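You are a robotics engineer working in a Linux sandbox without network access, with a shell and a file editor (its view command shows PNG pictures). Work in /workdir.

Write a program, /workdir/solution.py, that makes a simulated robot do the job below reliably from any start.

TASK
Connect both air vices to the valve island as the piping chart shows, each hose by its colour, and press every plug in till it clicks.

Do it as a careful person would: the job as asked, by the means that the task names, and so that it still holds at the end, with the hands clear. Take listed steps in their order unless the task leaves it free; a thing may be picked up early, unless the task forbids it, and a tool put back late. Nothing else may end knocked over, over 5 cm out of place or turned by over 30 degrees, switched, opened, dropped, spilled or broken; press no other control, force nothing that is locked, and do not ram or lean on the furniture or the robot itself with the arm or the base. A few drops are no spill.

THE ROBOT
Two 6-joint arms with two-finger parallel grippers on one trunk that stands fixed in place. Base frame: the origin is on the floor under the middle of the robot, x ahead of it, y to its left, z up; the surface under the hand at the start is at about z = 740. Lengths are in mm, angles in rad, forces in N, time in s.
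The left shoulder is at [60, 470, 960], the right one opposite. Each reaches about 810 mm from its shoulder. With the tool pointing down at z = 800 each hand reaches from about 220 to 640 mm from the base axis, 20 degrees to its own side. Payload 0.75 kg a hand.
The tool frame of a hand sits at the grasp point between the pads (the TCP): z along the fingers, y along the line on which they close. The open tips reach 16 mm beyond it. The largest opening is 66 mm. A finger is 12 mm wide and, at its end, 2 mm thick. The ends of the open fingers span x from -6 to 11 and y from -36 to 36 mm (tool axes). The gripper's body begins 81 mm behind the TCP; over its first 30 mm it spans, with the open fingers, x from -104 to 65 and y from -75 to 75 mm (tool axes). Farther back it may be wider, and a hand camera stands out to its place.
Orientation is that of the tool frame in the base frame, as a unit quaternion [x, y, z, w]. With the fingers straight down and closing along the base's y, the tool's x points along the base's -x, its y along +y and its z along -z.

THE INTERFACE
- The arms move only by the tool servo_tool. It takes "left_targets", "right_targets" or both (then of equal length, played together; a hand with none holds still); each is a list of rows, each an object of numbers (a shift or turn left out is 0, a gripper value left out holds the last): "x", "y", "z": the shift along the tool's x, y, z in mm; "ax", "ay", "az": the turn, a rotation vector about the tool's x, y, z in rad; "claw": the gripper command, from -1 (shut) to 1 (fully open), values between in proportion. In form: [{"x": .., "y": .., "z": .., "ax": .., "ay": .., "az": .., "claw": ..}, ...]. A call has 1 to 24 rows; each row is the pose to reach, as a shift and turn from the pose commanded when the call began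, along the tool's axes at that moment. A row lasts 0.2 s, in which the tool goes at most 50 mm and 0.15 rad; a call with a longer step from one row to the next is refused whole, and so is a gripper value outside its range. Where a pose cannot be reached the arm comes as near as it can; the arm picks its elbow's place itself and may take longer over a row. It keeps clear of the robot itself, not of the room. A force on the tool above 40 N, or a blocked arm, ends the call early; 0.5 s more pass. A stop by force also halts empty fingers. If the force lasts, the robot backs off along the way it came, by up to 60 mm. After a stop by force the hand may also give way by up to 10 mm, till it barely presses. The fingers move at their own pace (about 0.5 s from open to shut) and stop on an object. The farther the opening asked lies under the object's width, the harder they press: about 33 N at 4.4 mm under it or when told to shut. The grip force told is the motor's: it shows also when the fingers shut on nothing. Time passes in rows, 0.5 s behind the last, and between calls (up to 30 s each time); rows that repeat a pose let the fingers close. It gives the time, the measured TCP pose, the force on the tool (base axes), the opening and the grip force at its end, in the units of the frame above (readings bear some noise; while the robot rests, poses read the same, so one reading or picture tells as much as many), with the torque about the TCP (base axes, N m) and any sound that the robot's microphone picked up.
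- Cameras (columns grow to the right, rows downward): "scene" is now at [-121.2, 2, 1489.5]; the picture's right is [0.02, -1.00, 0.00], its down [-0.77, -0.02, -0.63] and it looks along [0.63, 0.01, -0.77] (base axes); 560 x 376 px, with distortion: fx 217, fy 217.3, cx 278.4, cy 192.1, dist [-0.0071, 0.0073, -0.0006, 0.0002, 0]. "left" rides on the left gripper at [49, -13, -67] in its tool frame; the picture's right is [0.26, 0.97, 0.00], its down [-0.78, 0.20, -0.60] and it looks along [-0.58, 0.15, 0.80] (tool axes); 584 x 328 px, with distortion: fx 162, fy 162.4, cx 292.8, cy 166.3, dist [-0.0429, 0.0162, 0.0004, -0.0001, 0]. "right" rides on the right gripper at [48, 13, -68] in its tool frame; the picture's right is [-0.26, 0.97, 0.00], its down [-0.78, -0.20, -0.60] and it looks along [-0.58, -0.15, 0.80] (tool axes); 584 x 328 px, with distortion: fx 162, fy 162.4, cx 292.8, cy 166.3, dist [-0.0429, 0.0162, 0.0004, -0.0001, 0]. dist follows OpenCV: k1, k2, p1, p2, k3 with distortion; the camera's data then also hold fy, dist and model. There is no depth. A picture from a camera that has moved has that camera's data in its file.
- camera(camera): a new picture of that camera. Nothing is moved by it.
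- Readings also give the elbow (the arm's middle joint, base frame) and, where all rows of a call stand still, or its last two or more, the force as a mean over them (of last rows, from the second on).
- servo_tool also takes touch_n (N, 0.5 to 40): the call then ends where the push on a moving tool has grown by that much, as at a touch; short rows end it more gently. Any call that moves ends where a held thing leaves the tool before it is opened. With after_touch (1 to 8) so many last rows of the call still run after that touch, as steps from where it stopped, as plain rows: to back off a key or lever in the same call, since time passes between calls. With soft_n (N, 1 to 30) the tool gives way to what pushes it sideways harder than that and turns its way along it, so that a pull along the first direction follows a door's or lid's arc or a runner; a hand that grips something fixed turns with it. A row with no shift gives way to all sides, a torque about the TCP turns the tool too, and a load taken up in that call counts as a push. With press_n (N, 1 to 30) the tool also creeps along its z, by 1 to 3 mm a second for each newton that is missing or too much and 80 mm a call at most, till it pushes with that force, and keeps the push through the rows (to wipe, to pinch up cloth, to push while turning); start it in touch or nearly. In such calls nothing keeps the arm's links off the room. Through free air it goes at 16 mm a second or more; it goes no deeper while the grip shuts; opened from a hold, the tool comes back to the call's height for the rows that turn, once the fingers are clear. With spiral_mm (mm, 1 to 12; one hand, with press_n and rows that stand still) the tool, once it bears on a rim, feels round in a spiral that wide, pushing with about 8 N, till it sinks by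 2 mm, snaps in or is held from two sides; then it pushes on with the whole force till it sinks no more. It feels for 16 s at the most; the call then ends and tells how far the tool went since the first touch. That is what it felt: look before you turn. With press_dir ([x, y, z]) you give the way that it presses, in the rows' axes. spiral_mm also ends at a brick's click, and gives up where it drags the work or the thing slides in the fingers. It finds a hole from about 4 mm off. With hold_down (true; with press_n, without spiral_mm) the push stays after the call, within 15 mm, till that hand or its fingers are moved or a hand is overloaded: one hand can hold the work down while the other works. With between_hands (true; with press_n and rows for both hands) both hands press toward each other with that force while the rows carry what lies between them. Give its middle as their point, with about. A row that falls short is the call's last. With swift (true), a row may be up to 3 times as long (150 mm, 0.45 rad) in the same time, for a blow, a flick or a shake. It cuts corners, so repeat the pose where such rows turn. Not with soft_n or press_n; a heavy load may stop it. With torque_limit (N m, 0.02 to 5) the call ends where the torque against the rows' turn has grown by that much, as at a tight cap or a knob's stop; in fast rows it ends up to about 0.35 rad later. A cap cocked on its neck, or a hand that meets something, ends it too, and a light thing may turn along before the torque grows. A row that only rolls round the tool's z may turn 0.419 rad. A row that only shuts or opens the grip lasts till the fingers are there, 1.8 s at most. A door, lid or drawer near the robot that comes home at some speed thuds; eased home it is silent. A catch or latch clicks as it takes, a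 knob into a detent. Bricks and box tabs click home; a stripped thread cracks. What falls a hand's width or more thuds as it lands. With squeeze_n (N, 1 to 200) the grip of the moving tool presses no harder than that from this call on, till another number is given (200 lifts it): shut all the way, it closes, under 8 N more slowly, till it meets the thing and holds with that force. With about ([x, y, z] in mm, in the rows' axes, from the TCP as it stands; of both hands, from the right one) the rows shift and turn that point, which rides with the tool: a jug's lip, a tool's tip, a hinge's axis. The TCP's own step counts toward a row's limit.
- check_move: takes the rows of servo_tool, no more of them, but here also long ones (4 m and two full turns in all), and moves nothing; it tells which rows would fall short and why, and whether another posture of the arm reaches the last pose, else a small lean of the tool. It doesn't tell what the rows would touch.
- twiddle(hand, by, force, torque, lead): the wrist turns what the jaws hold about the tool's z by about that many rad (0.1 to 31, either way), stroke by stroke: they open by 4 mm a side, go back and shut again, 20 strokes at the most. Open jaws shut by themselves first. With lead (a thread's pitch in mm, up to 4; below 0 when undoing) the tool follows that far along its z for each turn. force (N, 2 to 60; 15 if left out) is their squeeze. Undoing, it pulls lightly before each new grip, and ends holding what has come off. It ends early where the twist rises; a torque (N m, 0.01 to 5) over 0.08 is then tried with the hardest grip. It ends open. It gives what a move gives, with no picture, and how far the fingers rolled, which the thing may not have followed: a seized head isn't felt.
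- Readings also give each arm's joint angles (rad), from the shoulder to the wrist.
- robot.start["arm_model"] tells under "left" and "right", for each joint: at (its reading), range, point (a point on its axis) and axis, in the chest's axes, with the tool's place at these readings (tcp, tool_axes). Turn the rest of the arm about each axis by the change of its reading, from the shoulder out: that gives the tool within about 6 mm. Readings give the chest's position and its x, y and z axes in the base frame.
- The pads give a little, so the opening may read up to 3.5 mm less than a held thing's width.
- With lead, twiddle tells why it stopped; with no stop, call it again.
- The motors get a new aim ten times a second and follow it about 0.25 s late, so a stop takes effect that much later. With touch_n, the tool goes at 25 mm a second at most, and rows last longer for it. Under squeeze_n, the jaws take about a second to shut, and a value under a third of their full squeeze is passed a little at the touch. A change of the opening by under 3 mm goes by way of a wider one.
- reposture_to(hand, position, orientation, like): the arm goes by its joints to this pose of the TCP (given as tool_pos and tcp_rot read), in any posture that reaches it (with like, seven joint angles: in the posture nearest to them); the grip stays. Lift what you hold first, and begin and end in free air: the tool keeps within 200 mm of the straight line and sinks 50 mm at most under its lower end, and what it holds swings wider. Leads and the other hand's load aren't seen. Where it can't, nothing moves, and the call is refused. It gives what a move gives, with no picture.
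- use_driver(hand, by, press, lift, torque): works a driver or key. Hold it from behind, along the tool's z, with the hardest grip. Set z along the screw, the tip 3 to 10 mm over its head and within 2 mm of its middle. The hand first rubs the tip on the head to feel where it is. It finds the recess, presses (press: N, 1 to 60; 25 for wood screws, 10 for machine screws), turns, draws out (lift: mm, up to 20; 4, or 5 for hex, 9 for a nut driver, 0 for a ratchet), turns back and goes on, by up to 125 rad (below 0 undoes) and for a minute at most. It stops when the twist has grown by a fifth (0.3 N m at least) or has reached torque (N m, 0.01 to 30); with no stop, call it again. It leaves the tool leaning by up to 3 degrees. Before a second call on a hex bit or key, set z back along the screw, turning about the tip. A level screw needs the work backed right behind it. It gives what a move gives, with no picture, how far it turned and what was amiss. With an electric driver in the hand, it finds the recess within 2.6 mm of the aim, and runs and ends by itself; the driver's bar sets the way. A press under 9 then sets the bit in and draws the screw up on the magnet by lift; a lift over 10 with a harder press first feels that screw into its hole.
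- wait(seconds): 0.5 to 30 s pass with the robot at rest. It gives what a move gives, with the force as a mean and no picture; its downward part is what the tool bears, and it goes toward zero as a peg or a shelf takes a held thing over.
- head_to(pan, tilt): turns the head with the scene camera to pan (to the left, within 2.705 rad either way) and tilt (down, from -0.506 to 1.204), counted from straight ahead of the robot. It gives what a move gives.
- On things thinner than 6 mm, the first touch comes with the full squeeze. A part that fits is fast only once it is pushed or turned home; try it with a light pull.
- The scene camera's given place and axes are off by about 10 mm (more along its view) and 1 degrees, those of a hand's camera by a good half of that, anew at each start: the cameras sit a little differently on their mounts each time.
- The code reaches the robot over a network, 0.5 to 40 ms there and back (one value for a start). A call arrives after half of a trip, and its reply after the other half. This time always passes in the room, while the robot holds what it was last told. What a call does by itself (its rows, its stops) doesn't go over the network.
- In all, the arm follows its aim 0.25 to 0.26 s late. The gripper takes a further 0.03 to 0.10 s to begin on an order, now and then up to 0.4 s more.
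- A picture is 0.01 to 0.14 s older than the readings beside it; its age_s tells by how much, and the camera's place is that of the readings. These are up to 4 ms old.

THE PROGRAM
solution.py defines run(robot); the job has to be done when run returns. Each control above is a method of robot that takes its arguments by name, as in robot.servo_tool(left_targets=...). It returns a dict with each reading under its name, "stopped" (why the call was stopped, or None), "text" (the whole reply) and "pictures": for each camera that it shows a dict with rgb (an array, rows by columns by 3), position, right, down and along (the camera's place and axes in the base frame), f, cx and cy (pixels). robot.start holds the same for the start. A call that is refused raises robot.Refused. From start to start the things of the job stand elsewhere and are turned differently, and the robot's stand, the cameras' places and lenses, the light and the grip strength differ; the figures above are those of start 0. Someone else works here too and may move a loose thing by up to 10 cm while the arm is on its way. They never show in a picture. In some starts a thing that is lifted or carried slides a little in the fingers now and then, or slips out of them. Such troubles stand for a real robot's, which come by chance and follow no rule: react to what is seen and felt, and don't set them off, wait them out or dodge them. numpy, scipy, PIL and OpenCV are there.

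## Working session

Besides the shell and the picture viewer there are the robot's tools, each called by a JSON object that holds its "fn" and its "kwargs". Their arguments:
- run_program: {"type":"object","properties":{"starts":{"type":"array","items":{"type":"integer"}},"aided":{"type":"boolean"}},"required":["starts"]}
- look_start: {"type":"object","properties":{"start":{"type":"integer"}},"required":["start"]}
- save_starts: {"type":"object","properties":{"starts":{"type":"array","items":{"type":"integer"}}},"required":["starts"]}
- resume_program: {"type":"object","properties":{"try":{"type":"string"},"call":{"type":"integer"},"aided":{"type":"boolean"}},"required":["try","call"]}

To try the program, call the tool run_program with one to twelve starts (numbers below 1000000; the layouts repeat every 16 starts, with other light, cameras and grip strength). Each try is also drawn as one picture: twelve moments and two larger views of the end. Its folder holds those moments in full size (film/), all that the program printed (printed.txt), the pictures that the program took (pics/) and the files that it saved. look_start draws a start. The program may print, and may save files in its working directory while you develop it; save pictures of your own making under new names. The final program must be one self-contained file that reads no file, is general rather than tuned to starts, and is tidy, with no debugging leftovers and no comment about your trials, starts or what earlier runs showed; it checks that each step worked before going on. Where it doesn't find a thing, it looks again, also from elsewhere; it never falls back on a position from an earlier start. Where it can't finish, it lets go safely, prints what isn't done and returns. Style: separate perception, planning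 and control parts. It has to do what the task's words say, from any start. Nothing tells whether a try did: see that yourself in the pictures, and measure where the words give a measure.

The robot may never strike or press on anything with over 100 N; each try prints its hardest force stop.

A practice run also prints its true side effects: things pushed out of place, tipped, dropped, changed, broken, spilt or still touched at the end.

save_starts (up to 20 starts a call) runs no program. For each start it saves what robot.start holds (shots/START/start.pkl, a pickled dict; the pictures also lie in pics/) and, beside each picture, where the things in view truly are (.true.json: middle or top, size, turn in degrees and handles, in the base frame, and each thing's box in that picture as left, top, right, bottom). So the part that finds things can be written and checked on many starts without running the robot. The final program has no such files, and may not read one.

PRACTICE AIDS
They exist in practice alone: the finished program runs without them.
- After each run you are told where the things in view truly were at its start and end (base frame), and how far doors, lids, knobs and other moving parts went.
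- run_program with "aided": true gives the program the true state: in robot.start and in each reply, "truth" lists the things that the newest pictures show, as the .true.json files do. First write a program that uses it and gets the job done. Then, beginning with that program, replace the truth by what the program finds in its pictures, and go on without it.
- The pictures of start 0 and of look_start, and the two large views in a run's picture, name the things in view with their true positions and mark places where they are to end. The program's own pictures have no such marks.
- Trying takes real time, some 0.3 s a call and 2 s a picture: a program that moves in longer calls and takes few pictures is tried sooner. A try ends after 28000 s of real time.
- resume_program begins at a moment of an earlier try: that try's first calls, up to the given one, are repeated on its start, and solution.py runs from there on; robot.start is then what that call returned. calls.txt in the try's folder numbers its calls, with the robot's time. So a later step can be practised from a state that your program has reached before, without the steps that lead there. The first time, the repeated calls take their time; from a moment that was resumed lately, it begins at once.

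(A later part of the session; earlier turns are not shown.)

```bash
cd /workdir && cat mk.sh && wc -l src/*.py && cat src/a_geometry.py src/b_camera.py src/c_ports.py
```

```text
#!/bin/bash
cd /workdir; if [ "$1" = final ]; then cat src/*.py | grep -v '^ *self\.note(' > solution.py; else cat src/*.py dev/rec.py dev/log.py $@ > solution.py; fi; python3 -c "import ast;ast.parse(open('/workdir/solution.py').read())"; wc -l solution.py
  139 src/a_geometry.py
  294 src/b_camera.py
  119 src/c_ports.py
  354 src/d_hoses.py
   88 src/e_clearance.py
   95 src/f_motion.py
  334 src/g_steps.py
  143 src/h_control.py
  256 src/i_job.py
 1822 total
"""Pipe two air vices to a valve island with four push-in hoses.

The file has five parts: geometry, perception, planning, control and the job itself.
Lengths are in mm, angles in rad, forces in N, and places in the robot's base frame.
"""
import itertools
from dataclasses import dataclass, field, replace

import cv2
import numpy as np
from scipy.spatial.transform import Rotation

# ======================================================================================
# Geometry: the robot's build and the make of the parts
# ======================================================================================

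SIDE = {'left': 1.0, 'right': -1.0}
UP = np.array([0.0, 0.0, 1.0])
TABLE_Z = 740.0
DECK_EDGE, DECK_Z = 182.0, 835.0

SHOULDER = np.array([60.0, 470.0, 960.0])
UPPER_ARM = np.array([59.55, 0.0, 300.0])
FOREARM = 300.0
HAND = 199.7
JOINT_MIN = np.array([-3.05, -1.81, 0.035, -3.05, -1.83, -3.05])
JOINT_MAX = np.array([3.05, 1.22, 3.106, 3.05, 2.199, 3.05])

# Corners of a finger and of its pad in tool axes, y counted from the pad; then a fingertip's back and front corner.
FINGER = np.array([[x, y, z] for z, back, front, outer in ((17, -6.5, 7.5, 3), (-45, -9, 17, 36), (-81, -20, 20, 36))
                   for x in (back, front) for y in (-0.5, outer)])
PAD = np.array([[x, y, z] for z, inner in ((17, 0.3), (-30, 2.5)) for x in (-9, 9) for y in (inner, 30)])
TIP_CORNERS = np.array([(-3.5, 0, 17), (7.5, 0, 17)])

# The ports from left to right: name, place along the row, height of the mouth.
PORTS = {'OPEN 1': (285.0, 823.0), 'CLAMP 1': (205.0, 823.0), 'A1': (78.0, 801.0), 'B1': (26.0, 801.0),
         'A2': (-26.0, 801.0), 'B2': (-78.0, 801.0), 'CLAMP 2': (-205.0, 823.0), 'OPEN 2': (-285.0, 823.0)}

# The piping chart: the two ports and the colour of each hose.
PIPING = (('OPEN 1', 'B1', 'yellow'), ('CLAMP 1', 'A1', 'blue'), ('CLAMP 2', 'A2', 'blue'), ('OPEN 2', 'B2', 'yellow'))
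PARTNER = {port: other for *pair, _ in PIPING for port, other in (pair, pair[::-1])}

# A plug, measured from its middle toward the stem's tip, and the hose between two plugs.
PLUG_HALF = 23.0
PLUG_BODY = (-13.8, 11.5)
PLUG_FLAT, PLUG_CORNER, PLUG_RADIUS = 8.0, 9.24, 9.0
STEM_DEPTH = 11.0
HOSE_RADIUS = 3.0
HOSE_LENGTH = 380.0
COLOURS = ('blue', 'yellow')
# What the opening reads with a plug held across its flats and across its corners.
HELD_WIDTHS = (14.8, 17.1)

rad = np.radians


def unit(v):
    v = np.asarray(v, float)
    return v / np.maximum(np.linalg.norm(v, axis=-1, keepdims=True), 1e-12)


def norm(v):
    return np.linalg.norm(v, axis=-1)


def rot_y(a):
    c, s = np.cos(a), np.sin(a)
    return np.array([[c, 0, s], [0, 1, 0], [-s, 0, c]])


def rot_z(a):
    c, s = np.cos(a), np.sin(a)
    return np.array([[c, -s, 0], [s, c, 0], [0, 0, 1]])


def rot(vector):
    return cv2.Rodrigues(np.asarray(vector, float))[0]


def rotvec(matrix):
    return Rotation.from_matrix(matrix).as_rotvec()


def frame(z, x):
    """The axes whose z is `z` and whose x lies nearest to `x`."""
    z = unit(z)
    x = unit(x - z * np.dot(x, z))
    return np.column_stack([x, np.cross(z, x), z])


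def arm_chain(hand, q):
    """TCP, tool axes, and a point on and the direction of each joint's axis."""
    s = SIDE[hand]
    shoulder = SHOULDER * [1, s, 1]
    r1 = rot_z(-s * q[0])
    r2 = r1 @ rot_y(q[1])
    r3 = r2 @ rot_y(q[2])
    r4 = r3 @ rot_z(-s * q[3])
    r5 = r4 @ rot_y(q[4])
    axes = r5 @ rot_z(-s * q[5])
    elbow = shoulder + r2 @ UPPER_ARM
    wrist = elbow + FOREARM * r3[:, 2]
    points = np.array([shoulder, shoulder, elbow, wrist, wrist, wrist])
    directions = np.array([-s * UP, r1[:, 1], r1[:, 1], -s * r3[:, 2], r4[:, 1], -s * r5[:, 2]])
    return wrist + HAND * axes[:, 2], axes, points, directions


def forward(hand, q):
    return arm_chain(hand, q)[:2]


def jacobian(hand, q):
    tcp, _, points, directions = arm_chain(hand, q)
    return np.vstack([np.cross(directions, tcp - points).T, directions.T])


def inverse(hand, tcp, axes):
    """Joint angles for a tool pose with the wrist bent its usual way, or None."""
    s = SIDE[hand]
    w = tcp - HAND * axes[:, 2] - SHOULDER * [1, s, 1]
    upper, span = norm(UPPER_ARM), norm(w)
    if not 120 < span < upper + FOREARM - 1:
        return None
    crank = np.arctan2(UPPER_ARM[0], UPPER_ARM[2])
    q1 = -s * np.arctan2(w[1], w[0])
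    q2 = (np.arctan2(np.hypot(w[0], w[1]), w[2]) - crank
          - np.arccos((upper ** 2 + span ** 2 - FOREARM ** 2) / (2 * upper * span)))
    q3 = np.pi + crank - np.arccos((upper ** 2 + FOREARM ** 2 - span ** 2) / (2 * upper * FOREARM))
    m = (rot_z(-s * q1) @ rot_y(q2 + q3)).T @ axes
    q = np.array([q1, q2, q3, -s * np.arctan2(m[1, 2], m[0, 2]), np.arccos(np.clip(m[2, 2], -1, 1)),
                  -s * np.arctan2(m[2, 1], -m[2, 0])])
    return q if np.all(q > JOINT_MIN) and np.all(q < JOINT_MAX) else None


def viewing_pose(hand, eye, target, ahead):
    """The tool pose whose camera stands at `eye` and sees `target` clear of the fingers."""
    clear_sight = np.array([-0.2, 0.14 * SIDE[hand], 0.97])
    axes = frame(np.subtract(target, eye), -np.asarray(ahead, float)) @ frame(clear_sight, np.array([1.0, 0, 0])).T
    return eye - axes @ [48, -13 * SIDE[hand], -68], axes


# ======================================================================================
# Perception: cameras and their calibration
# ======================================================================================

@dataclass
class Mount:
    """How a camera truly sits: errors of the joint readings and its pose on the tool."""
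    place: np.ndarray
    axes: np.ndarray
    offsets: np.ndarray = field(default_factory=lambda: np.zeros(6))


class View:
    """A picture together with the best known pose of its camera."""

    def __init__(self, name, picture, q=None, opening=None, holding=False):
        self.name, self.q, self.opening, self.holding = name, q, opening, holding
        self.rgb = np.ascontiguousarray(picture['rgb'])
        self.size = np.array(self.rgb.shape[1::-1])
        self.focal = np.array([picture['f'], picture.get('fy', picture['f'])])
        self.centre = np.array([picture['cx'], picture['cy']])
        self.dist = np.array(picture.get('dist', np.zeros(5)), float)
        self.told_place = np.array(picture['position'], float)
        self.told_axes = frame(picture['along'], np.array(picture['right'], float))
        self.place, self.axes = self.told_place, self.told_axes
        self.tool = None
        self._clear = None
        self._tints = {}

    def told_mount(self):
        if self.q is None:
            return Mount(np.zeros(3), np.eye(3))
        tcp, axes = forward(self.name, self.q)
        return Mount(axes.T @ (self.told_place - tcp), axes.T @ self.told_axes)

    def locate(self, mount):
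        """Set the camera's pose from the readings and the calibrated mount."""
        if self.q is None:
            self.tool = self.told_place, self.told_axes
        else:
            self.tool = forward(self.name, self.q + mount.offsets)
        self.place = self.tool[0] + self.tool[1] @ mount.place
        self.axes = self.tool[1] @ mount.axes
        return self

    def depth(self, points):
        return (points - self.place) @ self.axes[:, 2]

    def project(self, points):
        local = (points - self.place) @ self.axes
        xy = local[..., :2] / np.maximum(local[..., 2:], 1e-3)
        x, y = xy[..., 0], xy[..., 1]
        r2 = np.minimum(x * x + y * y, 9.0)
        k1, k2, p1, p2 = self.dist[:4]
        radial = 1 + k1 * r2 + k2 * r2 * r2
        bent = np.stack([x * radial + 2 * p1 * x * y + p2 * (r2 + 2 * x * x),
                         y * radial + p1 * (r2 + 2 * y * y) + 2 * p2 * x * y], -1)
        return np.clip(bent * self.focal + self.centre, -1e4, 1e4)

    def clear(self):
        """Per pixel, 1 where the hand's own fingers hide nothing; only the near pad can hide a held plug."""
        if self._clear is None:
            self._clear = np.ones(self.rgb.shape[:2], np.float32)
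            for side in () if self.q is None else (-SIDE[self.name],) if self.holding else (1, -1):
                corners = (PAD if self.holding else FINGER) + [0, self.opening / 2, 0]
                corners = corners * [1, side, 1] @ self.tool[1].T + self.tool[0]
                blend = np.linspace(0, 1, 12)[:, None, None, None]
                points = (corners[:, None] * blend + corners * (1 - blend)).reshape(-1, 3)
                local = (points - self.place) @ self.axes
                outline = self.project(points[local[:, 2] > 0.34 * norm(local[:, :2])])
                cv2.fillPoly(self._clear, [cv2.convexHull(np.round(outline).astype(np.int32))], 0)
        return self._clear

    def tint(self, colour):
        """Per pixel, how fully it has a hose's colour: 0 on grey, 1 on the hose."""
        if colour not in self._tints:
            rgb = self.rgb.astype(np.float32) + 2
            cast = np.median((rgb / rgb[..., 1:2])[::4, ::4], axis=(0, 1))
            r, g, b = np.moveaxis(cv2.GaussianBlur(rgb, (0, 0), 0.6) / cast, 2, 0)
            if colour == 'blue':
                teal = cv2.GaussianBlur(g - r - 0.49 * (b - r), (0, 0), 1.0) / np.maximum(b - r, 25)
                tint = (b - r) / (b + r + 25) / 0.5 * np.clip(1 - teal / 0.05, 0, 1)
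            else:
                tint = np.minimum((r - b) / 0.66, (g - b) / 0.46) / (r + b + 25)
            self._tints[colour] = np.clip(tint, 0, 1).astype(np.float32)
        return self._tints[colour]

    def ridge(self, colour):
        """Per pixel, how much it looks like a thin line of a hose's colour."""
        if (colour, 'ridge') not in self._tints:
            disc = cv2.getStructuringElement(cv2.MORPH_ELLIPSE, (11, 11) if self.name in SIDE else (7, 7))
            ridge = cv2.morphologyEx(self.tint(colour), cv2.MORPH_TOPHAT, disc)
            self._tints[colour, 'ridge'] = np.minimum(cv2.GaussianBlur(ridge, (0, 0), 0.8) / 0.7, 1)
        return self._tints[colour, 'ridge']

    def sample(self, image, points):
        """An image's values at the pixels of these points, and whether they are in clear sight."""
        flat = points.reshape(-1, 3)
        pixels = self.project(flat).astype(np.float32)
        rows = np.pad(pixels, ((0, -len(pixels) % 512), (0, 0))).reshape(-1, 512, 2)
        values = cv2.remap(image, rows, None, cv2.INTER_LINEAR).reshape(-1, *image.shape[2:])[:len(pixels)]
        seen = cv2.remap(self.clear(), rows, None, cv2.INTER_LINEAR).ravel()[:len(pixels)] > 0.99
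        seen &= self.depth(flat) > 0.35 * norm(flat - self.place)
        if self.place[0] < DECK_EDGE:
            seen &= (flat[:, 0] - DECK_EDGE) * (self.place[2] - DECK_Z) > (DECK_Z - flat[:, 2]) * (DECK_EDGE - self.place[0])
        return values.reshape(points.shape[:-1] + image.shape[2:]), seen.reshape(points.shape[:-1])

    def normalised(self, pixels):
        matrix = np.array([[self.focal[0], 0, self.centre[0]], [0, self.focal[1], self.centre[1]], [0, 0, 1]])
        pixels = np.asarray(pixels, float).reshape(-1, 1, 2)
        return cv2.undistortPointsIter(pixels, matrix, self.dist, None, None, (3, 30, 1e-8)).reshape(-1, 2)

    def rays(self, pixels):
        xy = self.normalised(pixels)
        return unit(np.column_stack([xy, np.ones(len(xy))]) @ self.axes.T)

    def at_height(self, pixels, z):
        rays = self.rays(pixels)
        return self.place + rays * (z - self.place[2]) / np.minimum(rays[:, 2:], -1e-3)


def intersect(origins, directions):
    """The point nearest to several lines."""
    across = np.eye(3) - directions[:, :, None] * directions[:, None, :]
    return np.linalg.solve(across.sum(0) + 1e-9 * np.eye(3), np.einsum('nij,nj->i', across, origins))


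def may_meet(first, a, second, b):
    """Whether pairs of sight lines come near each other over the bench, given the cameras' errors."""
    u = unit(np.column_stack([a, np.ones(len(a))]) @ first.axes.T)
    v = unit(np.column_stack([b, np.ones(len(b))]) @ second.axes.T)
    points = first.place + np.geomspace(80, 900, 30)[:, None, None] * u
    offset = points - second.place
    near = norm(np.cross(offset, v)) < 20 + 0.12 * norm(offset)
    return np.any(near & (np.sum(offset * v, -1) > 0) & (points[..., 2] > TABLE_Z - 50), 0)


def feature_tracks(views):
    """Features seen in three views or more, each a list of (view, normalised x, normalised y)."""
    sift = cv2.SIFT_create(contrastThreshold=0.02)
    found = []
    for view in views:
        grey = cv2.cvtColor(view.rgb, cv2.COLOR_RGB2GRAY).astype(np.float32)
        grey = np.clip(grey * 235 / max(np.percentile(grey, 99), 60), 0, 255).astype(np.uint8)
        keys, codes = sift.detectAndCompute(grey, None)
        if len(keys) < 12:
            found.append(None)
            continue
        pixels = np.array([key.pt for key in keys]) - 0.25
        found.append((view.normalised(pixels), np.sqrt(codes / np.maximum(codes.sum(1, keepdims=True), 1e-6))))
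    parent = {}

    def root(node):
        while parent.setdefault(node, node) != node:
            node = parent[node]
        return node

    for i, j in itertools.combinations([k for k, f in enumerate(found) if f is not None], 2):
        gap = np.sqrt(np.maximum(2 - 2 * found[i][1] @ found[j][1].T, 0))
        best = gap.argmin(1)
        nearest = np.partition(gap, 1, axis=1)
        first = np.flatnonzero((nearest[:, 0] < 0.8 * nearest[:, 1]) & (gap.argmin(0)[best] == np.arange(len(gap))))
        a, b = found[i][0][first], found[j][0][best[first]]
        keep = (norm(a - b) > 0.03) & may_meet(views[i], a, views[j], b)
        a, b = a[keep], b[keep]
        if len(a) < 7:
            continue
        _, fits = cv2.findEssentialMat(a, b, np.eye(3), cv2.RANSAC, 0.99, 0.007, 40)
        if fits is None or fits.sum() < max(7, 0.4 * len(a)):
            continue
        for u, v in zip(a[fits.ravel() > 0], b[fits.ravel() > 0]):
            parent[root((i, *u))] = root((j, *v))
    groups = {}
    for node in list(parent):
        groups.setdefault(root(node), []).append(node)
    tracks = []
    for group in groups.values():
        count = np.bincount([node[0] for node in group])
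        group = [node for node in group if count[node[0]] == 1]
        if len(group) >= 3:
            tracks.append(group)
    return tracks


class Calibration:
    """Bundle adjustment of each camera's mount and joint offsets, and of the points seen.

    Every view also has a little slack of its own, for what the arm's model leaves out.
    """
    MOUNT_SPREAD = np.r_[[rad(2.5)] * 6, [5.0] * 3, [rad(0.6)] * 3]
    HEAD_SPREAD = np.r_[[1e-6] * 6, [20.0] * 3, [rad(2.0)] * 3]
    SLACK_SPREAD = np.r_[[0.7] * 3, [rad(0.12)] * 3]

    def __init__(self, views):
        self.views = views
        self.names = sorted({view.name for view in views})
        self.told = {name: next(v for v in views if v.name == name).told_mount() for name in self.names}
        self.spread = np.concatenate([self.MOUNT_SPREAD if name in SIDE else self.HEAD_SPREAD for name in self.names]
                                     + [self.SLACK_SPREAD] * len(views))
        self.state = np.zeros(len(self.spread))
        self.points, self.heights, self.sightings = np.zeros((0, 3)), np.zeros(0), np.zeros((0, 4))
        self.misses = np.zeros(0)
        self._place_views()

    def mount(self, name):
        x = self.state[12 * self.names.index(name):][:12]
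        return Mount(self.told[name].place + x[6:9], rot(x[9:12]) @ self.told[name].axes, x[:6].copy())

    def add_landmark(self, track, point, height_known=True):
        """Take in the sightings of a point whose place is roughly known."""
        rows = np.reshape([(k, len(self.points), x, y) for k, x, y in track], (-1, 4))
        self.sightings = np.vstack([self.sightings, rows])
        self.points = np.vstack([self.points, point])
        self.heights = np.append(self.heights, point[2] if height_known else np.nan)

    def add(self, track):
        """Take in the sightings of a feature, if they meet over the bench."""
        seen = [self.views[int(k)] for k, _, _ in track]
        rays = unit([view.axes @ [x, y, 1] for view, (_, x, y) in zip(seen, track)])
        origins = np.array([view.place for view in seen])
        point = intersect(origins, rays)
        stray = np.median(norm(unit(point - origins) - rays))
        if stray < 0.16 and 700 < point[2] < 1100 and 150 < point[0] < 1100 and abs(point[1]) < 900:
            self.add_landmark(track, point, height_known=False)

    def _place_views(self):
        """Pose all views; return how each one's shift and turn depend on the state."""
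        mounts = {name: self.mount(name) for name in self.names}
        effect = np.zeros((len(self.views), 6, len(self.state)))
        for k, view in enumerate(self.views):
            view.locate(mounts[view.name])
            shared, own = 12 * self.names.index(view.name), 12 * len(self.names) + 6 * k
            if view.q is not None:
                _, _, points, directions = arm_chain(view.name, view.q + mounts[view.name].offsets)
                effect[k, :3, shared:shared + 6] = np.cross(directions, view.place - points).T
                effect[k, 3:, shared:shared + 6] = directions.T
            effect[k, :3, shared + 6:shared + 9] = effect[k, 3:, shared + 9:shared + 12] = view.tool[1]
            effect[k, :, own:own + 6] = np.eye(6)
            view.place = view.place + self.state[own:own + 3]
            view.axes = rot(self.state[own + 3:own + 6]) @ view.axes
        return effect.reshape(-1, len(self.state))

    def _step(self, tolerance):
        effect = self._place_views()
        k, n = self.sightings[:, 0].astype(int), self.sightings[:, 1].astype(int)
        axes = np.array([view.axes for view in self.views])[k]
        arm = self.points[n] - np.array([view.place for view in self.views])[k]
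        focal = np.array([view.focal[0] for view in self.views])[k]
        local = np.einsum('nij,ni->nj', axes, arm)
        depth = np.maximum(local[:, 2], 20)
        miss = (local[:, :2] / depth[:, None] - self.sightings[:, 2:]) * focal[:, None]
        self.misses = norm(miss)
        weight = 2 * (local[:, 2] > 30) / (1 + (self.misses / tolerance) ** 2)
        slope = np.zeros((len(k), 2, 3))
        slope[:, 0, 0] = slope[:, 1, 1] = 1
        slope[:, :, 2] = -local[:, :2] / depth[:, None]
        by_point = (slope * (weight * focal / depth)[:, None, None]) @ axes.transpose(0, 2, 1)
        by_view = np.concatenate([-by_point, np.cross(arm[:, None], -by_point)], 2)
        miss = miss * weight[:, None]

        count, known = len(self.views), np.isfinite(self.heights)
        point_normal = np.tile(np.eye(3) / 300 ** 2, (len(self.points), 1, 1))
        point_pull = np.zeros((len(self.points), 3))
        point_normal[known, 2, 2] += 4
        point_pull[known, 2] = 4 * (self.points[known, 2] - self.heights[known])
        view_normal, view_pull = np.zeros((count, 6, count, 6)), np.zeros((count, 6))
        link = np.zeros((len(self.points), count, 6, 3))
        np.add.at(point_normal, n, by_point.transpose(0, 2, 1) @ by_point)
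        np.add.at(point_pull, n, np.einsum('nij,ni->nj', by_point, miss))
        np.add.at(view_normal, (k, slice(None), k), by_view.transpose(0, 2, 1) @ by_view)
        np.add.at(view_pull, k, np.einsum('nij,ni->nj', by_view, miss))
        link[n, k] = by_view.transpose(0, 2, 1) @ by_point
        link = link.reshape(len(self.points), 6 * count, 3)
        point_inverse = np.linalg.inv(point_normal)
        through = link @ point_inverse
        normal = view_normal.reshape(6 * count, -1) - np.tensordot(through, link, axes=([0, 2], [0, 2]))
        pull = view_pull.ravel() - np.einsum('nij,nj->i', through, point_pull)
        change = -np.linalg.solve(effect.T @ normal @ effect + np.diag(self.spread ** -2),
                                  effect.T @ pull + self.state / self.spread ** 2)
        self.state += change
        self.points -= np.einsum('nij,nj->ni', point_inverse, point_pull + (effect @ change) @ link)

    def solve(self, tolerances):
        for tolerance in tolerances:
            for _ in range(5):
                self._step(tolerance)
        self._place_views()

    def support(self, name):
        """How many sightings of this camera agree with the solution."""
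        own = np.array([view.name == name for view in self.views])[self.sightings[:, 0].astype(int)]
        return int(np.sum(own & (self.misses < 1.0)))


# ======================================================================================
# Perception: the row of ports
# ======================================================================================

@dataclass
class Rig:
    """The vices and the valve island: the middle of their row, its axes, and each port's mouth."""
    middle: np.ndarray
    axes: np.ndarray
    ports: dict


def mouth_pattern(step):
    """A port's mouth from above, a bright ring round a dark bore, and the disc that it covers."""
    half = int(10 / step)
    radius = np.hypot(*np.mgrid[-half:half + 1, -half:half + 1]) * step
    return np.clip((radius - 4) / 1.5 + 0.5, 0, 1).astype(np.float32), (radius < 10).astype(np.float32)


def mouth_scores(image, step):
    """How well a port's mouth fits at each pixel of a plan view, discounting faint patterns."""
    pattern, disc = mouth_pattern(step)
    pattern = (pattern - np.average(pattern, weights=disc)) * disc
    image = np.log(image.astype(np.float32) + 12)
    mean, square = (cv2.filter2D(values, -1, disc / disc.sum()) for values in (image, image * image))
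    match = cv2.filter2D(image, -1, pattern / np.sqrt(np.sum(pattern ** 2) * disc.sum()))
    return match / np.sqrt(np.maximum(square - mean * mean, 0) + 0.07 ** 2)


def plan_view(views, xs, ys, z):
    """The grey picture of a level plane, blended from the views that see it best."""
    points = np.stack(np.broadcast_arrays(xs[:, None], ys[None], z), -1).astype(np.float32)
    total, weights = 0.0, 1e-12
    for view in views:
        values, seen = view.sample(view.rgb.mean(2, dtype=np.float32), points)
        distance = norm(points - view.place)
        weight = seen * np.maximum((view.place[2] - z) / distance, 0) ** 4 * (200 / distance) ** 3
        total, weights = total + weight * values, weights + weight
    return total / weights


def find_row(views):
    """Middle and axes of the row that fits all eight ports best, and the mean score of the fit."""
    step = 1.25
    xs, ys = np.arange(400, 700, step), np.arange(-560, 640, step)
    scores = {z: cv2.dilate(mouth_scores(plan_view(views, xs, ys, z), step), np.ones((3, 3)))
              for z in {z for _, z in PORTS.values()}}
    best = (-1.0, None, None)
    for turn in rad(np.arange(-15, 15.1, 0.25)):
        total = sum(np.roll(scores[z], (round(along * np.sin(turn) / step), round(-along * np.cos(turn) / step)), (0, 1))
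                    for along, z in PORTS.values())
        total = cv2.blur(total, (3, 3))
        i, j = np.unravel_index(total.argmax(), total.shape)
        if total[i, j] / len(PORTS) > best[0]:
            best = (total[i, j] / len(PORTS), np.array([xs[i], ys[j], TABLE_Z]), rot_z(turn))
    return best


def spot_mouth(view, guess, reach):
    """The place of a port's mouth within `reach` of the guess, on its level, as this view sees it."""
    step = 0.5
    span = np.arange(-reach - 10, reach + 10.1, step)
    offsets = np.stack(np.broadcast_arrays(span[:, None], span[None], 0.0), -1)
    values, seen = view.sample(view.rgb.mean(2, dtype=np.float32), guess + offsets)
    usable = cv2.erode(seen.astype(np.uint8), mouth_pattern(step)[1].astype(np.uint8)) > 0
    scores = np.where(usable & (norm(offsets) <= reach), mouth_scores(values, step), -1)
    i, j = np.unravel_index(scores.argmax(), scores.shape)
    around = scores[i - 1:i + 2, j - 1:j + 2]
    if around.size < 9 or around.min() < 0:
        return None, 0.0
    nudge = [(a - c) / min(2 * (a - 2 * b + c), -1e-9) for a, b, c in (around[:, 1], around[1])]
    return guess + offsets[i, j] + step * np.r_[nudge, 0], float(scores[i, j])


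def row_offset(views, mouths):
    """How far these open ports lie from where they were, as close views show them; none where they tell nothing."""
    normal, pull = np.diag(np.array([2.0, 2.0, 1.0]) ** -2), np.zeros(3)
    for view, mouth in itertools.product(views, mouths):
        sight = mouth - view.place
        spot, fit = spot_mouth(view, mouth, 8) if norm(sight) < 170 and unit(sight)[2] < -0.27 else (None, 0.0)
        if fit > 0.65:
            across = (np.eye(3) - np.outer(unit(sight), unit(sight))) / (0.004 * norm(sight)) ** 2
            normal, pull = normal + across, pull + across @ (spot - mouth)
    return np.linalg.solve(normal, pull)


def find_rig(calibration):
    """Find the ports, and sharpen the calibration with them. None if the row isn't seen."""
    views = [view for view in calibration.views if view.name in SIDE]
    score, middle, axes = find_row(views)
    if score < 0.4:
        return None
    first = len(calibration.points)
    for along, z in PORTS.values():
        guess = middle + along * axes[:, 1] + (z - TABLE_Z) * UP
        track = []
        for k, view in enumerate(calibration.views):
            offset = view.place - guess
            if view.name in SIDE and norm(offset) < 330 and offset[2] > 0.45 * norm(offset):
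                spot, fit = spot_mouth(view, guess, 7)
                if fit > 0.55:
                    track.append((k, *view.normalised(view.project(spot))[0]))
        calibration.add_landmark(track, guess)
    calibration.solve((4, 2, 1.2))
    seen = np.bincount(calibration.sightings[calibration.misses < 1.2, 1].astype(int), minlength=first + len(PORTS))
    return fit_row(calibration.points[first:], seen[first:] >= 2)


def fit_row(points, sure):
    """The rig whose ports lie nearest to those of the measured points that are sure."""
    along, z = np.array(list(PORTS.values())).T
    if sure.sum() < 5:
        return None
    direction, middle = np.polyfit(along[sure], points[sure, :2], 1)
    axes = rot_z(np.arctan2(-direction[0], direction[1]))
    places = np.column_stack([middle + along[:, None] * direction, z])
    return Rig(np.r_[middle, TABLE_Z], axes, dict(zip(PORTS, places)))
```

```bash
cd /workdir && cat src/d_hoses.py
```

```text
# ======================================================================================
# Perception: plugs and hoses
# ======================================================================================

STUB = 50.0


@dataclass
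class Plug:
    """A plug's middle and the direction of its stem, the port that it sits in, and how doubtful its sighting is."""
    colour: str
    middle: np.ndarray
    axis: np.ndarray
    port: str = None
    doubt: float = 0.0

    @property
    def tip(self):
        return self.middle + PLUG_HALF * self.axis

    @property
    def tail(self):
        return self.middle - PLUG_HALF * self.axis


@dataclass
class Hose:
    """Two plugs and the course of the hose from the first to the second."""
    plugs: tuple
    course: np.ndarray
    fit: float

    @property
    def merit(self):
        return self.fit - sum(plug.doubt for plug in self.plugs)

    def lies_on(self, other):
        """Whether it crosses the other hose and is the upper one there."""
        own, others = (np.vstack([hose.plugs[0].tip, hose.plugs[0].middle, hose.course, hose.plugs[1].middle,
                                  hose.plugs[1].tip]) for hose in (self, other))
        gaps = norm(own[:, None, :2] - others[:, :2])
        i, j = np.unravel_index(gaps.argmin(), gaps.shape)
        return gaps[i, j] < 10 and own[max(i - 3, 0):i + 4, 2].mean() > others[max(j - 3, 0):j + 4, 2].mean() + 1


def sphere_directions(count):
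    k = np.arange(count) + 0.5
    z = 1 - 2 * k / count
    turn = k * np.pi * (3 - np.sqrt(5))
    return np.column_stack([np.sqrt(1 - z * z) * np.cos(turn), np.sqrt(1 - z * z) * np.sin(turn), z])


def mean_over_views(views, images, points, doubt=0.3):
    """The images' mean value at the points; sharper views count for more, and `doubt` as zero."""
    total, weights = 0.0, doubt
    for view, image in zip(views, images):
        values, seen = view.sample(image, points)
        weight = seen * np.clip(view.focal[0] / np.maximum(view.depth(points), 50), 0.4, 1.0)
        total, weights = total + weight * values, weights + weight
    return total / weights


def outside_rod(origin, rays, middle, axis, span, radius):
    """How far each ray passes outside a round rod, in mm; below zero where it hits it."""
    centre = middle + axis * (span[0] + span[1]) / 2 - origin
    slant = rays @ axis
    broadside = np.sqrt(np.maximum(1 - slant ** 2, 1e-4))
    along = np.abs(centre @ axis - (rays @ centre) * slant) / broadside
    across = np.abs(rays @ np.cross(axis, centre)) / broadside
    cap = np.abs(slant) * np.sqrt(np.maximum(radius ** 2 - across ** 2, 0))
    return np.maximum(across - radius, along - broadside * (span[1] - span[0]) / 2 - cap)


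class PlugWindow:
    """The pixels of one view round a plug, to be compared with the plug's outline."""

    def __init__(self, view, plug, margin, nudge):
        self.view = view
        self.grain = view.depth(plug.middle) / view.focal[0]
        self.sideways = frame(plug.middle - view.place, view.axes[:, 0])[:, :2]
        middle = plug.middle + self.sideways @ nudge[:2]
        corners = view.project(middle + (STUB + margin) * sphere_directions(30))
        low = np.clip(corners.min(0), 1, view.size - 1).astype(int)
        high = np.clip(corners.max(0), 1, view.size - 1).astype(int)
        stride = max(int(0.9 / self.grain), 1)
        u, v = np.mgrid[low[0]:high[0]:stride, low[1]:high[1]:stride].reshape(2, -1)
        self.rays, self.tint = np.zeros((0, 3)), np.zeros(0)
        if len(u) == 0:
            return
        rays = view.rays(np.column_stack([u, v]))

        def outside(span, radius):
            return outside_rod(view.place, rays, middle, plug.axis, span, radius)

        body = outside(PLUG_BODY, PLUG_RADIUS)
        metal = np.minimum(outside((PLUG_BODY[1], PLUG_HALF), 3.0), outside((-PLUG_HALF, PLUG_BODY[0]), 4.0))
        beside_stub = outside((-STUB + 6, PLUG_BODY[0]), HOSE_RADIUS + margin) < 0
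        keep = ((body < margin) | beside_stub) & (view.clear()[v, u] > 0) & ((metal > 0) | (margin > 6))
        self.rays, self.tint = rays[keep], view.tint(plug.colour)[v[keep], u[keep]]
        if len(self.tint):
            self.tint = np.minimum(self.tint / np.clip(np.percentile(self.tint, 90), 0.55, 1.0), 1)

    def outline(self, middle, axis, nudge, softness):
        """How much of each pixel the plug's body and the hose's end would fill.

        `nudge` is this view's own error: a shift across the sight line and a swelling of the outline.
        """
        origin = self.view.place - self.sideways @ nudge[:2]
        body = outside_rod(origin, self.rays, middle, axis, PLUG_BODY, PLUG_RADIUS)
        hose = outside_rod(origin, self.rays, middle, axis, (-STUB - 10, -PLUG_HALF), HOSE_RADIUS)
        blur = max(0.55 * self.grain, softness)
        return 0.5 - 0.5 * np.tanh((np.minimum(body, hose) - nudge[2]) / (2 * blur))


def fit_plug(views, plug, shift_spread, turn_spread, slack=None):
    """Fit a plug's outline to the views; return it and how well it matches, in all and in the last view.

    The spreads are 3 x 3 matrices whose columns span the error that the guess may have.
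    `slack` tells for each view how far its sight line may be off, in mm.
    """
    slack = [0.4 + 0.003 * norm(plug.middle - view.place) for view in views] if slack is None else slack
    facing = [k for k, view in enumerate(views) if view.depth(plug.middle) > max(40, 0.4 * norm(plug.middle - view.place))]
    slack = np.column_stack([slack, slack, np.full(len(views), 0.6)])
    x = np.zeros(6 + 3 * len(views))

    def pose(y):
        return plug.middle + shift_spread @ y[:3], rot(turn_spread @ y[3:6]) @ plug.axis

    for softness, margin in ((1.0, 9.0), (0.5, 5.0), (0.25, 4.0)):
        current = Plug(plug.colour, *pose(x))
        windows = {k: PlugWindow(views[k], current, margin, slack[k] * x[6 + 3 * k:][:3]) for k in facing}
        windows = {k: w for k, w in windows.items() if len(w.tint) > 12 and w.tint.max() > 0.5}
        for _ in range(5):
            normal, pull, both, either = np.eye(len(x)), x.copy(), np.zeros(len(views)), np.full(len(views), 0.1)
            for k, window in windows.items():
                own = np.r_[0:6, 6 + 3 * k:9 + 3 * k]
                trials = x[own] + np.vstack([np.zeros(9), 0.01 * np.eye(9)])
                fills = np.array([window.outline(*pose(y), slack[k] * y[6:], softness) for y in trials])
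                slope, miss = (fills[1:] - fills[0]) / 0.01, fills[0] - window.tint
                normal[np.ix_(own, own)] += 2 * slope @ slope.T
                pull[own] += 2 * slope @ miss
                both[k] += np.minimum(fills[0], window.tint).sum()
                either[k] += np.maximum(fills[0], window.tint).sum()
            change = np.linalg.solve(normal, pull)
            x = x - change / max(1.0, np.abs(change).max() / 0.6)
    return Plug(plug.colour, *pose(x)), both.sum() / either.sum(), both[-1] / either[-1]


def end_overhang(view, plug, end):
    """How far one end of a held plug's hexagonal body is seen beyond where it should be, in mm."""
    across = frame(plug.axis, view.tool[1][:, 1])[:, 0]
    side = np.cross(across, plug.axis)
    side *= np.sign(side @ (view.place - plug.middle))
    spots, steps = np.arange(-6.5, 6.6, 0.5), np.arange(-3, 3.01, 0.1)
    if view.opening < (HELD_WIDTHS[0] + HELD_WIDTHS[1]) / 2:
        heights = PLUG_CORNER - np.abs(spots) * np.tan(rad(30))
    else:
        heights = np.minimum((PLUG_CORNER - np.abs(spots)) * np.tan(rad(60)), PLUG_FLAT)
    rim = plug.middle + end * plug.axis + spots[:, None] * across + heights[:, None] * side
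    chroma = np.subtract(view.rgb[..., 2], view.rgb[..., 0], dtype=np.float32) * (1 if plug.colour == 'blue' else -1)
    profiles, _ = view.sample(chroma, rim[:, None] + np.sign(end) * steps[:, None] * plug.axis)
    inside = np.maximum(profiles[:, :15].mean(1, keepdims=True), 20)
    fill = np.clip(profiles / inside, 0, 1.2)
    drop = -np.gradient(cv2.GaussianBlur(fill, (0, 1), 3).sum(0))
    around = drop[6:-6].argmax() + np.arange(13)
    return np.average(steps[around], weights=np.maximum(drop[around] - 0.6 * drop[around[6]], 1e-9))


def fit_held_plug(view, held):
    """Measure a plug between the fingers, in tool axes; return it and how well it matches.

    It can slide along itself. It can also roll toward the fingertips, which is nearly along the
    line of sight and shows only in the length of its body.
    """
    tcp, axes = view.tool
    plug = Plug(held.colour, tcp + axes @ held.middle, axes @ held.axis)
    plug, match, _ = fit_plug([view], plug, np.outer(plug.axis, (4, 0, 0)), np.zeros((3, 3)), slack=[0.5])
    for _ in range(4):
        back, front = (end_overhang(view, plug, end) for end in PLUG_BODY)
        middle = plug.middle + (front - back) / 2 * plug.axis
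        sight = axes @ ((middle - view.place) @ axes * (1, 0, 1))
        nearer = (norm(sight) - PLUG_FLAT) * (front + back) / (PLUG_BODY[1] - PLUG_BODY[0] + front + back)
        plug = replace(plug, middle=middle - nearer * unit(sight))
    return replace(held, middle=(plug.middle - tcp) @ axes), match


def laid_down(plug):
    """The plug as it must lie, given that the table bears it."""
    if plug.middle[2] < TABLE_Z + 13 and abs(plug.axis[2]) < 0.2:
        return Plug(plug.colour, np.r_[plug.middle[:2], TABLE_Z + 8], unit(plug.axis * (1, 1, 0)))
    return Plug(plug.colour, plug.middle + max(TABLE_Z + 8 - plug.middle[2], 0) * UP, plug.axis)


def guess_poses(views, colour, near):
    """Rough poses for a plug near this place: a thick body with a thin hose behind it.

    Where another hose passes its stem it may as well point the other way, which gives a second pose.
    """
    middles = near + 4.0 * np.array(list(itertools.product((-1, 0, 1), repeat=3)))
    middles = middles[middles[:, 2] > TABLE_Z + 2]
    axes = sphere_directions(700)
    axes = axes[(axes[:, 2] < 0.4) & (near[2] - 45 * axes[:, 2] > TABLE_Z)]

    def along(images, stations):
        points = middles[:, None] + np.reshape(stations, (-1, 1, 1, 1)) * axes
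        return mean_over_views(views, images, points.astype(np.float32)).mean(0)

    tints = [view.tint(colour) for view in views]
    score = (1.5 * along([view.ridge(colour) for view in views], [-29, -36, -43, -50])
             + along(tints, [-11, -1, 8]) - 0.7 * along(tints, [17, 24]))
    turned = score * (axes @ axes[score.max(0).argmax()] < 0)
    places = [np.unravel_index(part.argmax(), part.shape) for part in (score, turned) if part.max() >= 0.75 * score.max()]
    return [Plug(colour, middles[i], axes[j]) for i, j in places]


def plug_support(view, thickness, points):
    """Per point, how much this view's blob there is as thick as a plug, and the view's weight."""
    values, seen = view.sample(thickness, points)
    scale = view.focal[0] / np.maximum(view.depth(points), 50)
    radius = values / scale
    return np.clip((radius - 3.2) / 2.5, 0, 1) * (radius < 16), seen * np.clip(scale, 0.4, 1.0)


def find_plugs(views, colour, known, top):
    """The loose plugs of one colour below the height `top`, apart from the known ones; each a list of its possible poses."""
    grid = np.mgrid[170:680:5, -590:595:5, TABLE_Z + 8:top:5].reshape(3, -1).T.astype(np.float32)
    blobs = [(cv2.resize(view.tint(colour), None, fx=2, fy=2) > 0.5).astype(np.uint8) for view in views]
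    thickness = [cv2.dilate(cv2.distanceTransform(blob, cv2.DIST_L2, 5), np.ones((5, 5)))[::2, ::2] / 2 for blob in blobs]
    supports = [plug_support(view, np.ascontiguousarray(t), grid) for view, t in zip(views, thickness)]
    support, weight = (np.array(part, np.float32) for part in zip(*supports))
    alive = (support > 0.3).sum(0) >= 2
    grid, support, weight = grid[alive], support[:, alive], weight[:, alive]

    def explain(plug):
        for k, view in enumerate(views):
            rays = unit(grid - view.place)
            support[k, outside_rod(view.place, rays, plug.middle, plug.axis, PLUG_BODY, PLUG_RADIUS) < 4] *= 0.3
        support[:, norm(grid - plug.middle) < 16] = 0

    for plug in known:
        explain(plug)
    found = []
    for _ in range(12):
        score = (support * weight).sum(0) / (weight.sum(0) + 0.4)
        if len(found) + len(known) >= 6 or len(score) == 0 or score.max() < 0.42:
            break
        peak = grid[score.argmax()]
        near = (norm(grid - peak) < 11) & (score > 0.8 * score.max())
        fits = [fit_plug(views, guess, 4 * np.eye(3), 0.15 * np.eye(3))[:2]
                for guess in guess_poses(views, colour, grid[near].mean(0).astype(float))]
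        poses = [replace(laid_down(plug), doubt=0.5 * max(0.85 - match, 0))
                 for plug, match in sorted(fits, key=lambda fit: -fit[1]) if match > 0.5]
        support[:, norm(grid - peak) < 12] = 0
        if poses and all(norm(poses[0].middle - other.middle) > 13 for other in known + sum(found, [])):
            found.append(poses)
            explain(poses[0])
    return found


def trace_hose(views, ridges, start, ends):
    """Follow the hose from a plug; for each possible far plug, the best course and its fit."""
    step = 10.0
    count = int(HOSE_LENGTH / step)
    turns = np.array([[0, 0]] + [[bend * np.cos(a), bend * np.sin(a)] for bend, n in ((0.14, 6), (0.3, 10), (0.5, 12))
                                 for a in np.arange(n) * 2 * np.pi / n])
    points = start.tail + np.r_[np.zeros((1, 3)), 2.5 * np.eye(3), -2.5 * np.eye(3)]
    headings, scores, courses = np.tile(-start.axis, (len(points), 1)), np.zeros(len(points)), points[:, None]
    results = [(-np.inf, None)] * len(ends)
    for k in range(1, count + 3):
        side = unit(np.cross(headings, [0.48, 0.05, 0.87]))
        ahead = unit(headings[:, None] + turns[:, :1] * side[:, None] + turns[:, 1:] * np.cross(headings, side)[:, None])
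        reached = points[:, None] + step * ahead
        probes = np.stack([reached, reached - ahead * step / 2])
        gain = mean_over_views(views, ridges, probes, 0.15).mean(0) - 0.9 * np.sum(turns ** 2, 1)
        total = (scores[:, None] + gain - 0.3 * np.maximum(TABLE_Z - 1 - reached[..., 2], 0)).ravel()
        reached, ahead = reached.reshape(-1, 3), ahead.reshape(-1, 3)
        order = np.argsort(-total)[:3000]
        cells = np.round(np.column_stack([reached[order] / 4, ahead[order] * 2.5]) + 500) @ 1000.0 ** np.arange(-2, 4)
        keep = order[np.sort(np.unique(cells, return_index=True)[1])[:250]]
        points, headings, scores = reached[keep], ahead[keep], total[keep]
        courses = np.concatenate([courses[keep // len(turns)], points[:, None]], 1)
        for n, end in enumerate(ends) if k >= count - 3 else ():
            fits = (scores - 0.25 * norm(points - end.tail) - 2 * norm(headings - end.axis) ** 2) / k
            if fits.max() > results[n][0]:
                results[n] = (float(fits.max()), courses[fits.argmax()])
    return results


def find_hoses(views, colour, plugs):
    """Pair the plugs of one colour, each given by its possible poses, into at most two hoses."""
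    ridges = [np.maximum(view.ridge(colour), 0.5 * view.tint(colour)) for view in views]
    poses = [(k, pose) for k, own in enumerate(plugs) for pose in own]
    best = {}
    for i, start in poses:
        ends = [(j, end) for j, end in poses if j != i and norm(end.tail - start.tail) < HOSE_LENGTH + 15]
        traces = trace_hose(views, ridges, start, [end for _, end in ends]) if ends else []
        for (j, end), (fit, course) in zip(ends, traces):
            pair, hose = frozenset((i, j)), Hose((start, end), course, fit)
            if fit > 0.15 and (pair not in best or hose.merit > best[pair].merit):
                best[pair] = hose
    choices = [[pair] for pair in best] + [list(two) for two in itertools.combinations(best, 2) if not two[0] & two[1]]
    return [best[pair] for pair in max(choices, key=lambda pairs: sum(best[p].merit for p in pairs), default=[])]


@dataclass
class Bench:
    """The rig, and the plugs and hoses as they were last seen."""
    rig: Rig
    plugs: list
    hoses: list

    @property
    def filled(self):
        return {plug.port for plug in self.plugs if plug.port}

    @property
    def unfinished(self):
        return [hose for hose in self.hoses if not all(plug.port for plug in hose.plugs)]

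    def is_clear(self):
        """Whether a hose is plainly seen for each connection that is still to be made."""
        return sum(hose.fit > 0.45 for hose in self.unfinished) == sum(not {a, b} <= self.filled for a, b, _ in PIPING)

    def open_ports(self, colour):
        """The ports of those connections of a colour that are not begun."""
        return [port for *pair, own in PIPING if own == colour and not self.filled & set(pair) for port in pair]


def seated_plug(rig, port):
    colour = next(colour for *pair, colour in PIPING if port in pair)
    return Plug(colour, rig.ports[port] + (PLUG_HALF - STEM_DEPTH) * UP, -UP, port)


def shows_plug(views, rig, port):
    """Whether the views show a plug of the right colour in a port."""
    plug = seated_plug(rig, port)
    return mean_over_views(views, [view.tint(plug.colour) for view in views], plug.middle[None])[0] > 0.3


def see_bench(views, rig, filled):
    """Find the loose plugs and all hoses, given which ports are filled."""
    bench = Bench(rig, [], [])
    for colour in COLOURS:
        pairs = [[seated_plug(rig, port) for port in pair if port in filled] for *pair, own in PIPING if own == colour]
        seated = sum(pairs, [])
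        loose = find_plugs(views, colour, seated, 880) if len(seated) < 4 else []
        hoses = find_hoses(views, colour, [pair for pair in pairs if len(pair) == 1] + loose)
        hoses = sorted(hoses, key=lambda hose: -hose.merit)[:sum(len(pair) < 2 for pair in pairs)]
        bench.plugs += seated + [plug for hose in hoses for plug in hose.plugs if plug.port is None]
        bench.hoses += hoses + [hose for pair in pairs if len(pair) == 2
                                for hose in find_hoses(views, colour, [[plug] for plug in pair])]
    return bench
```

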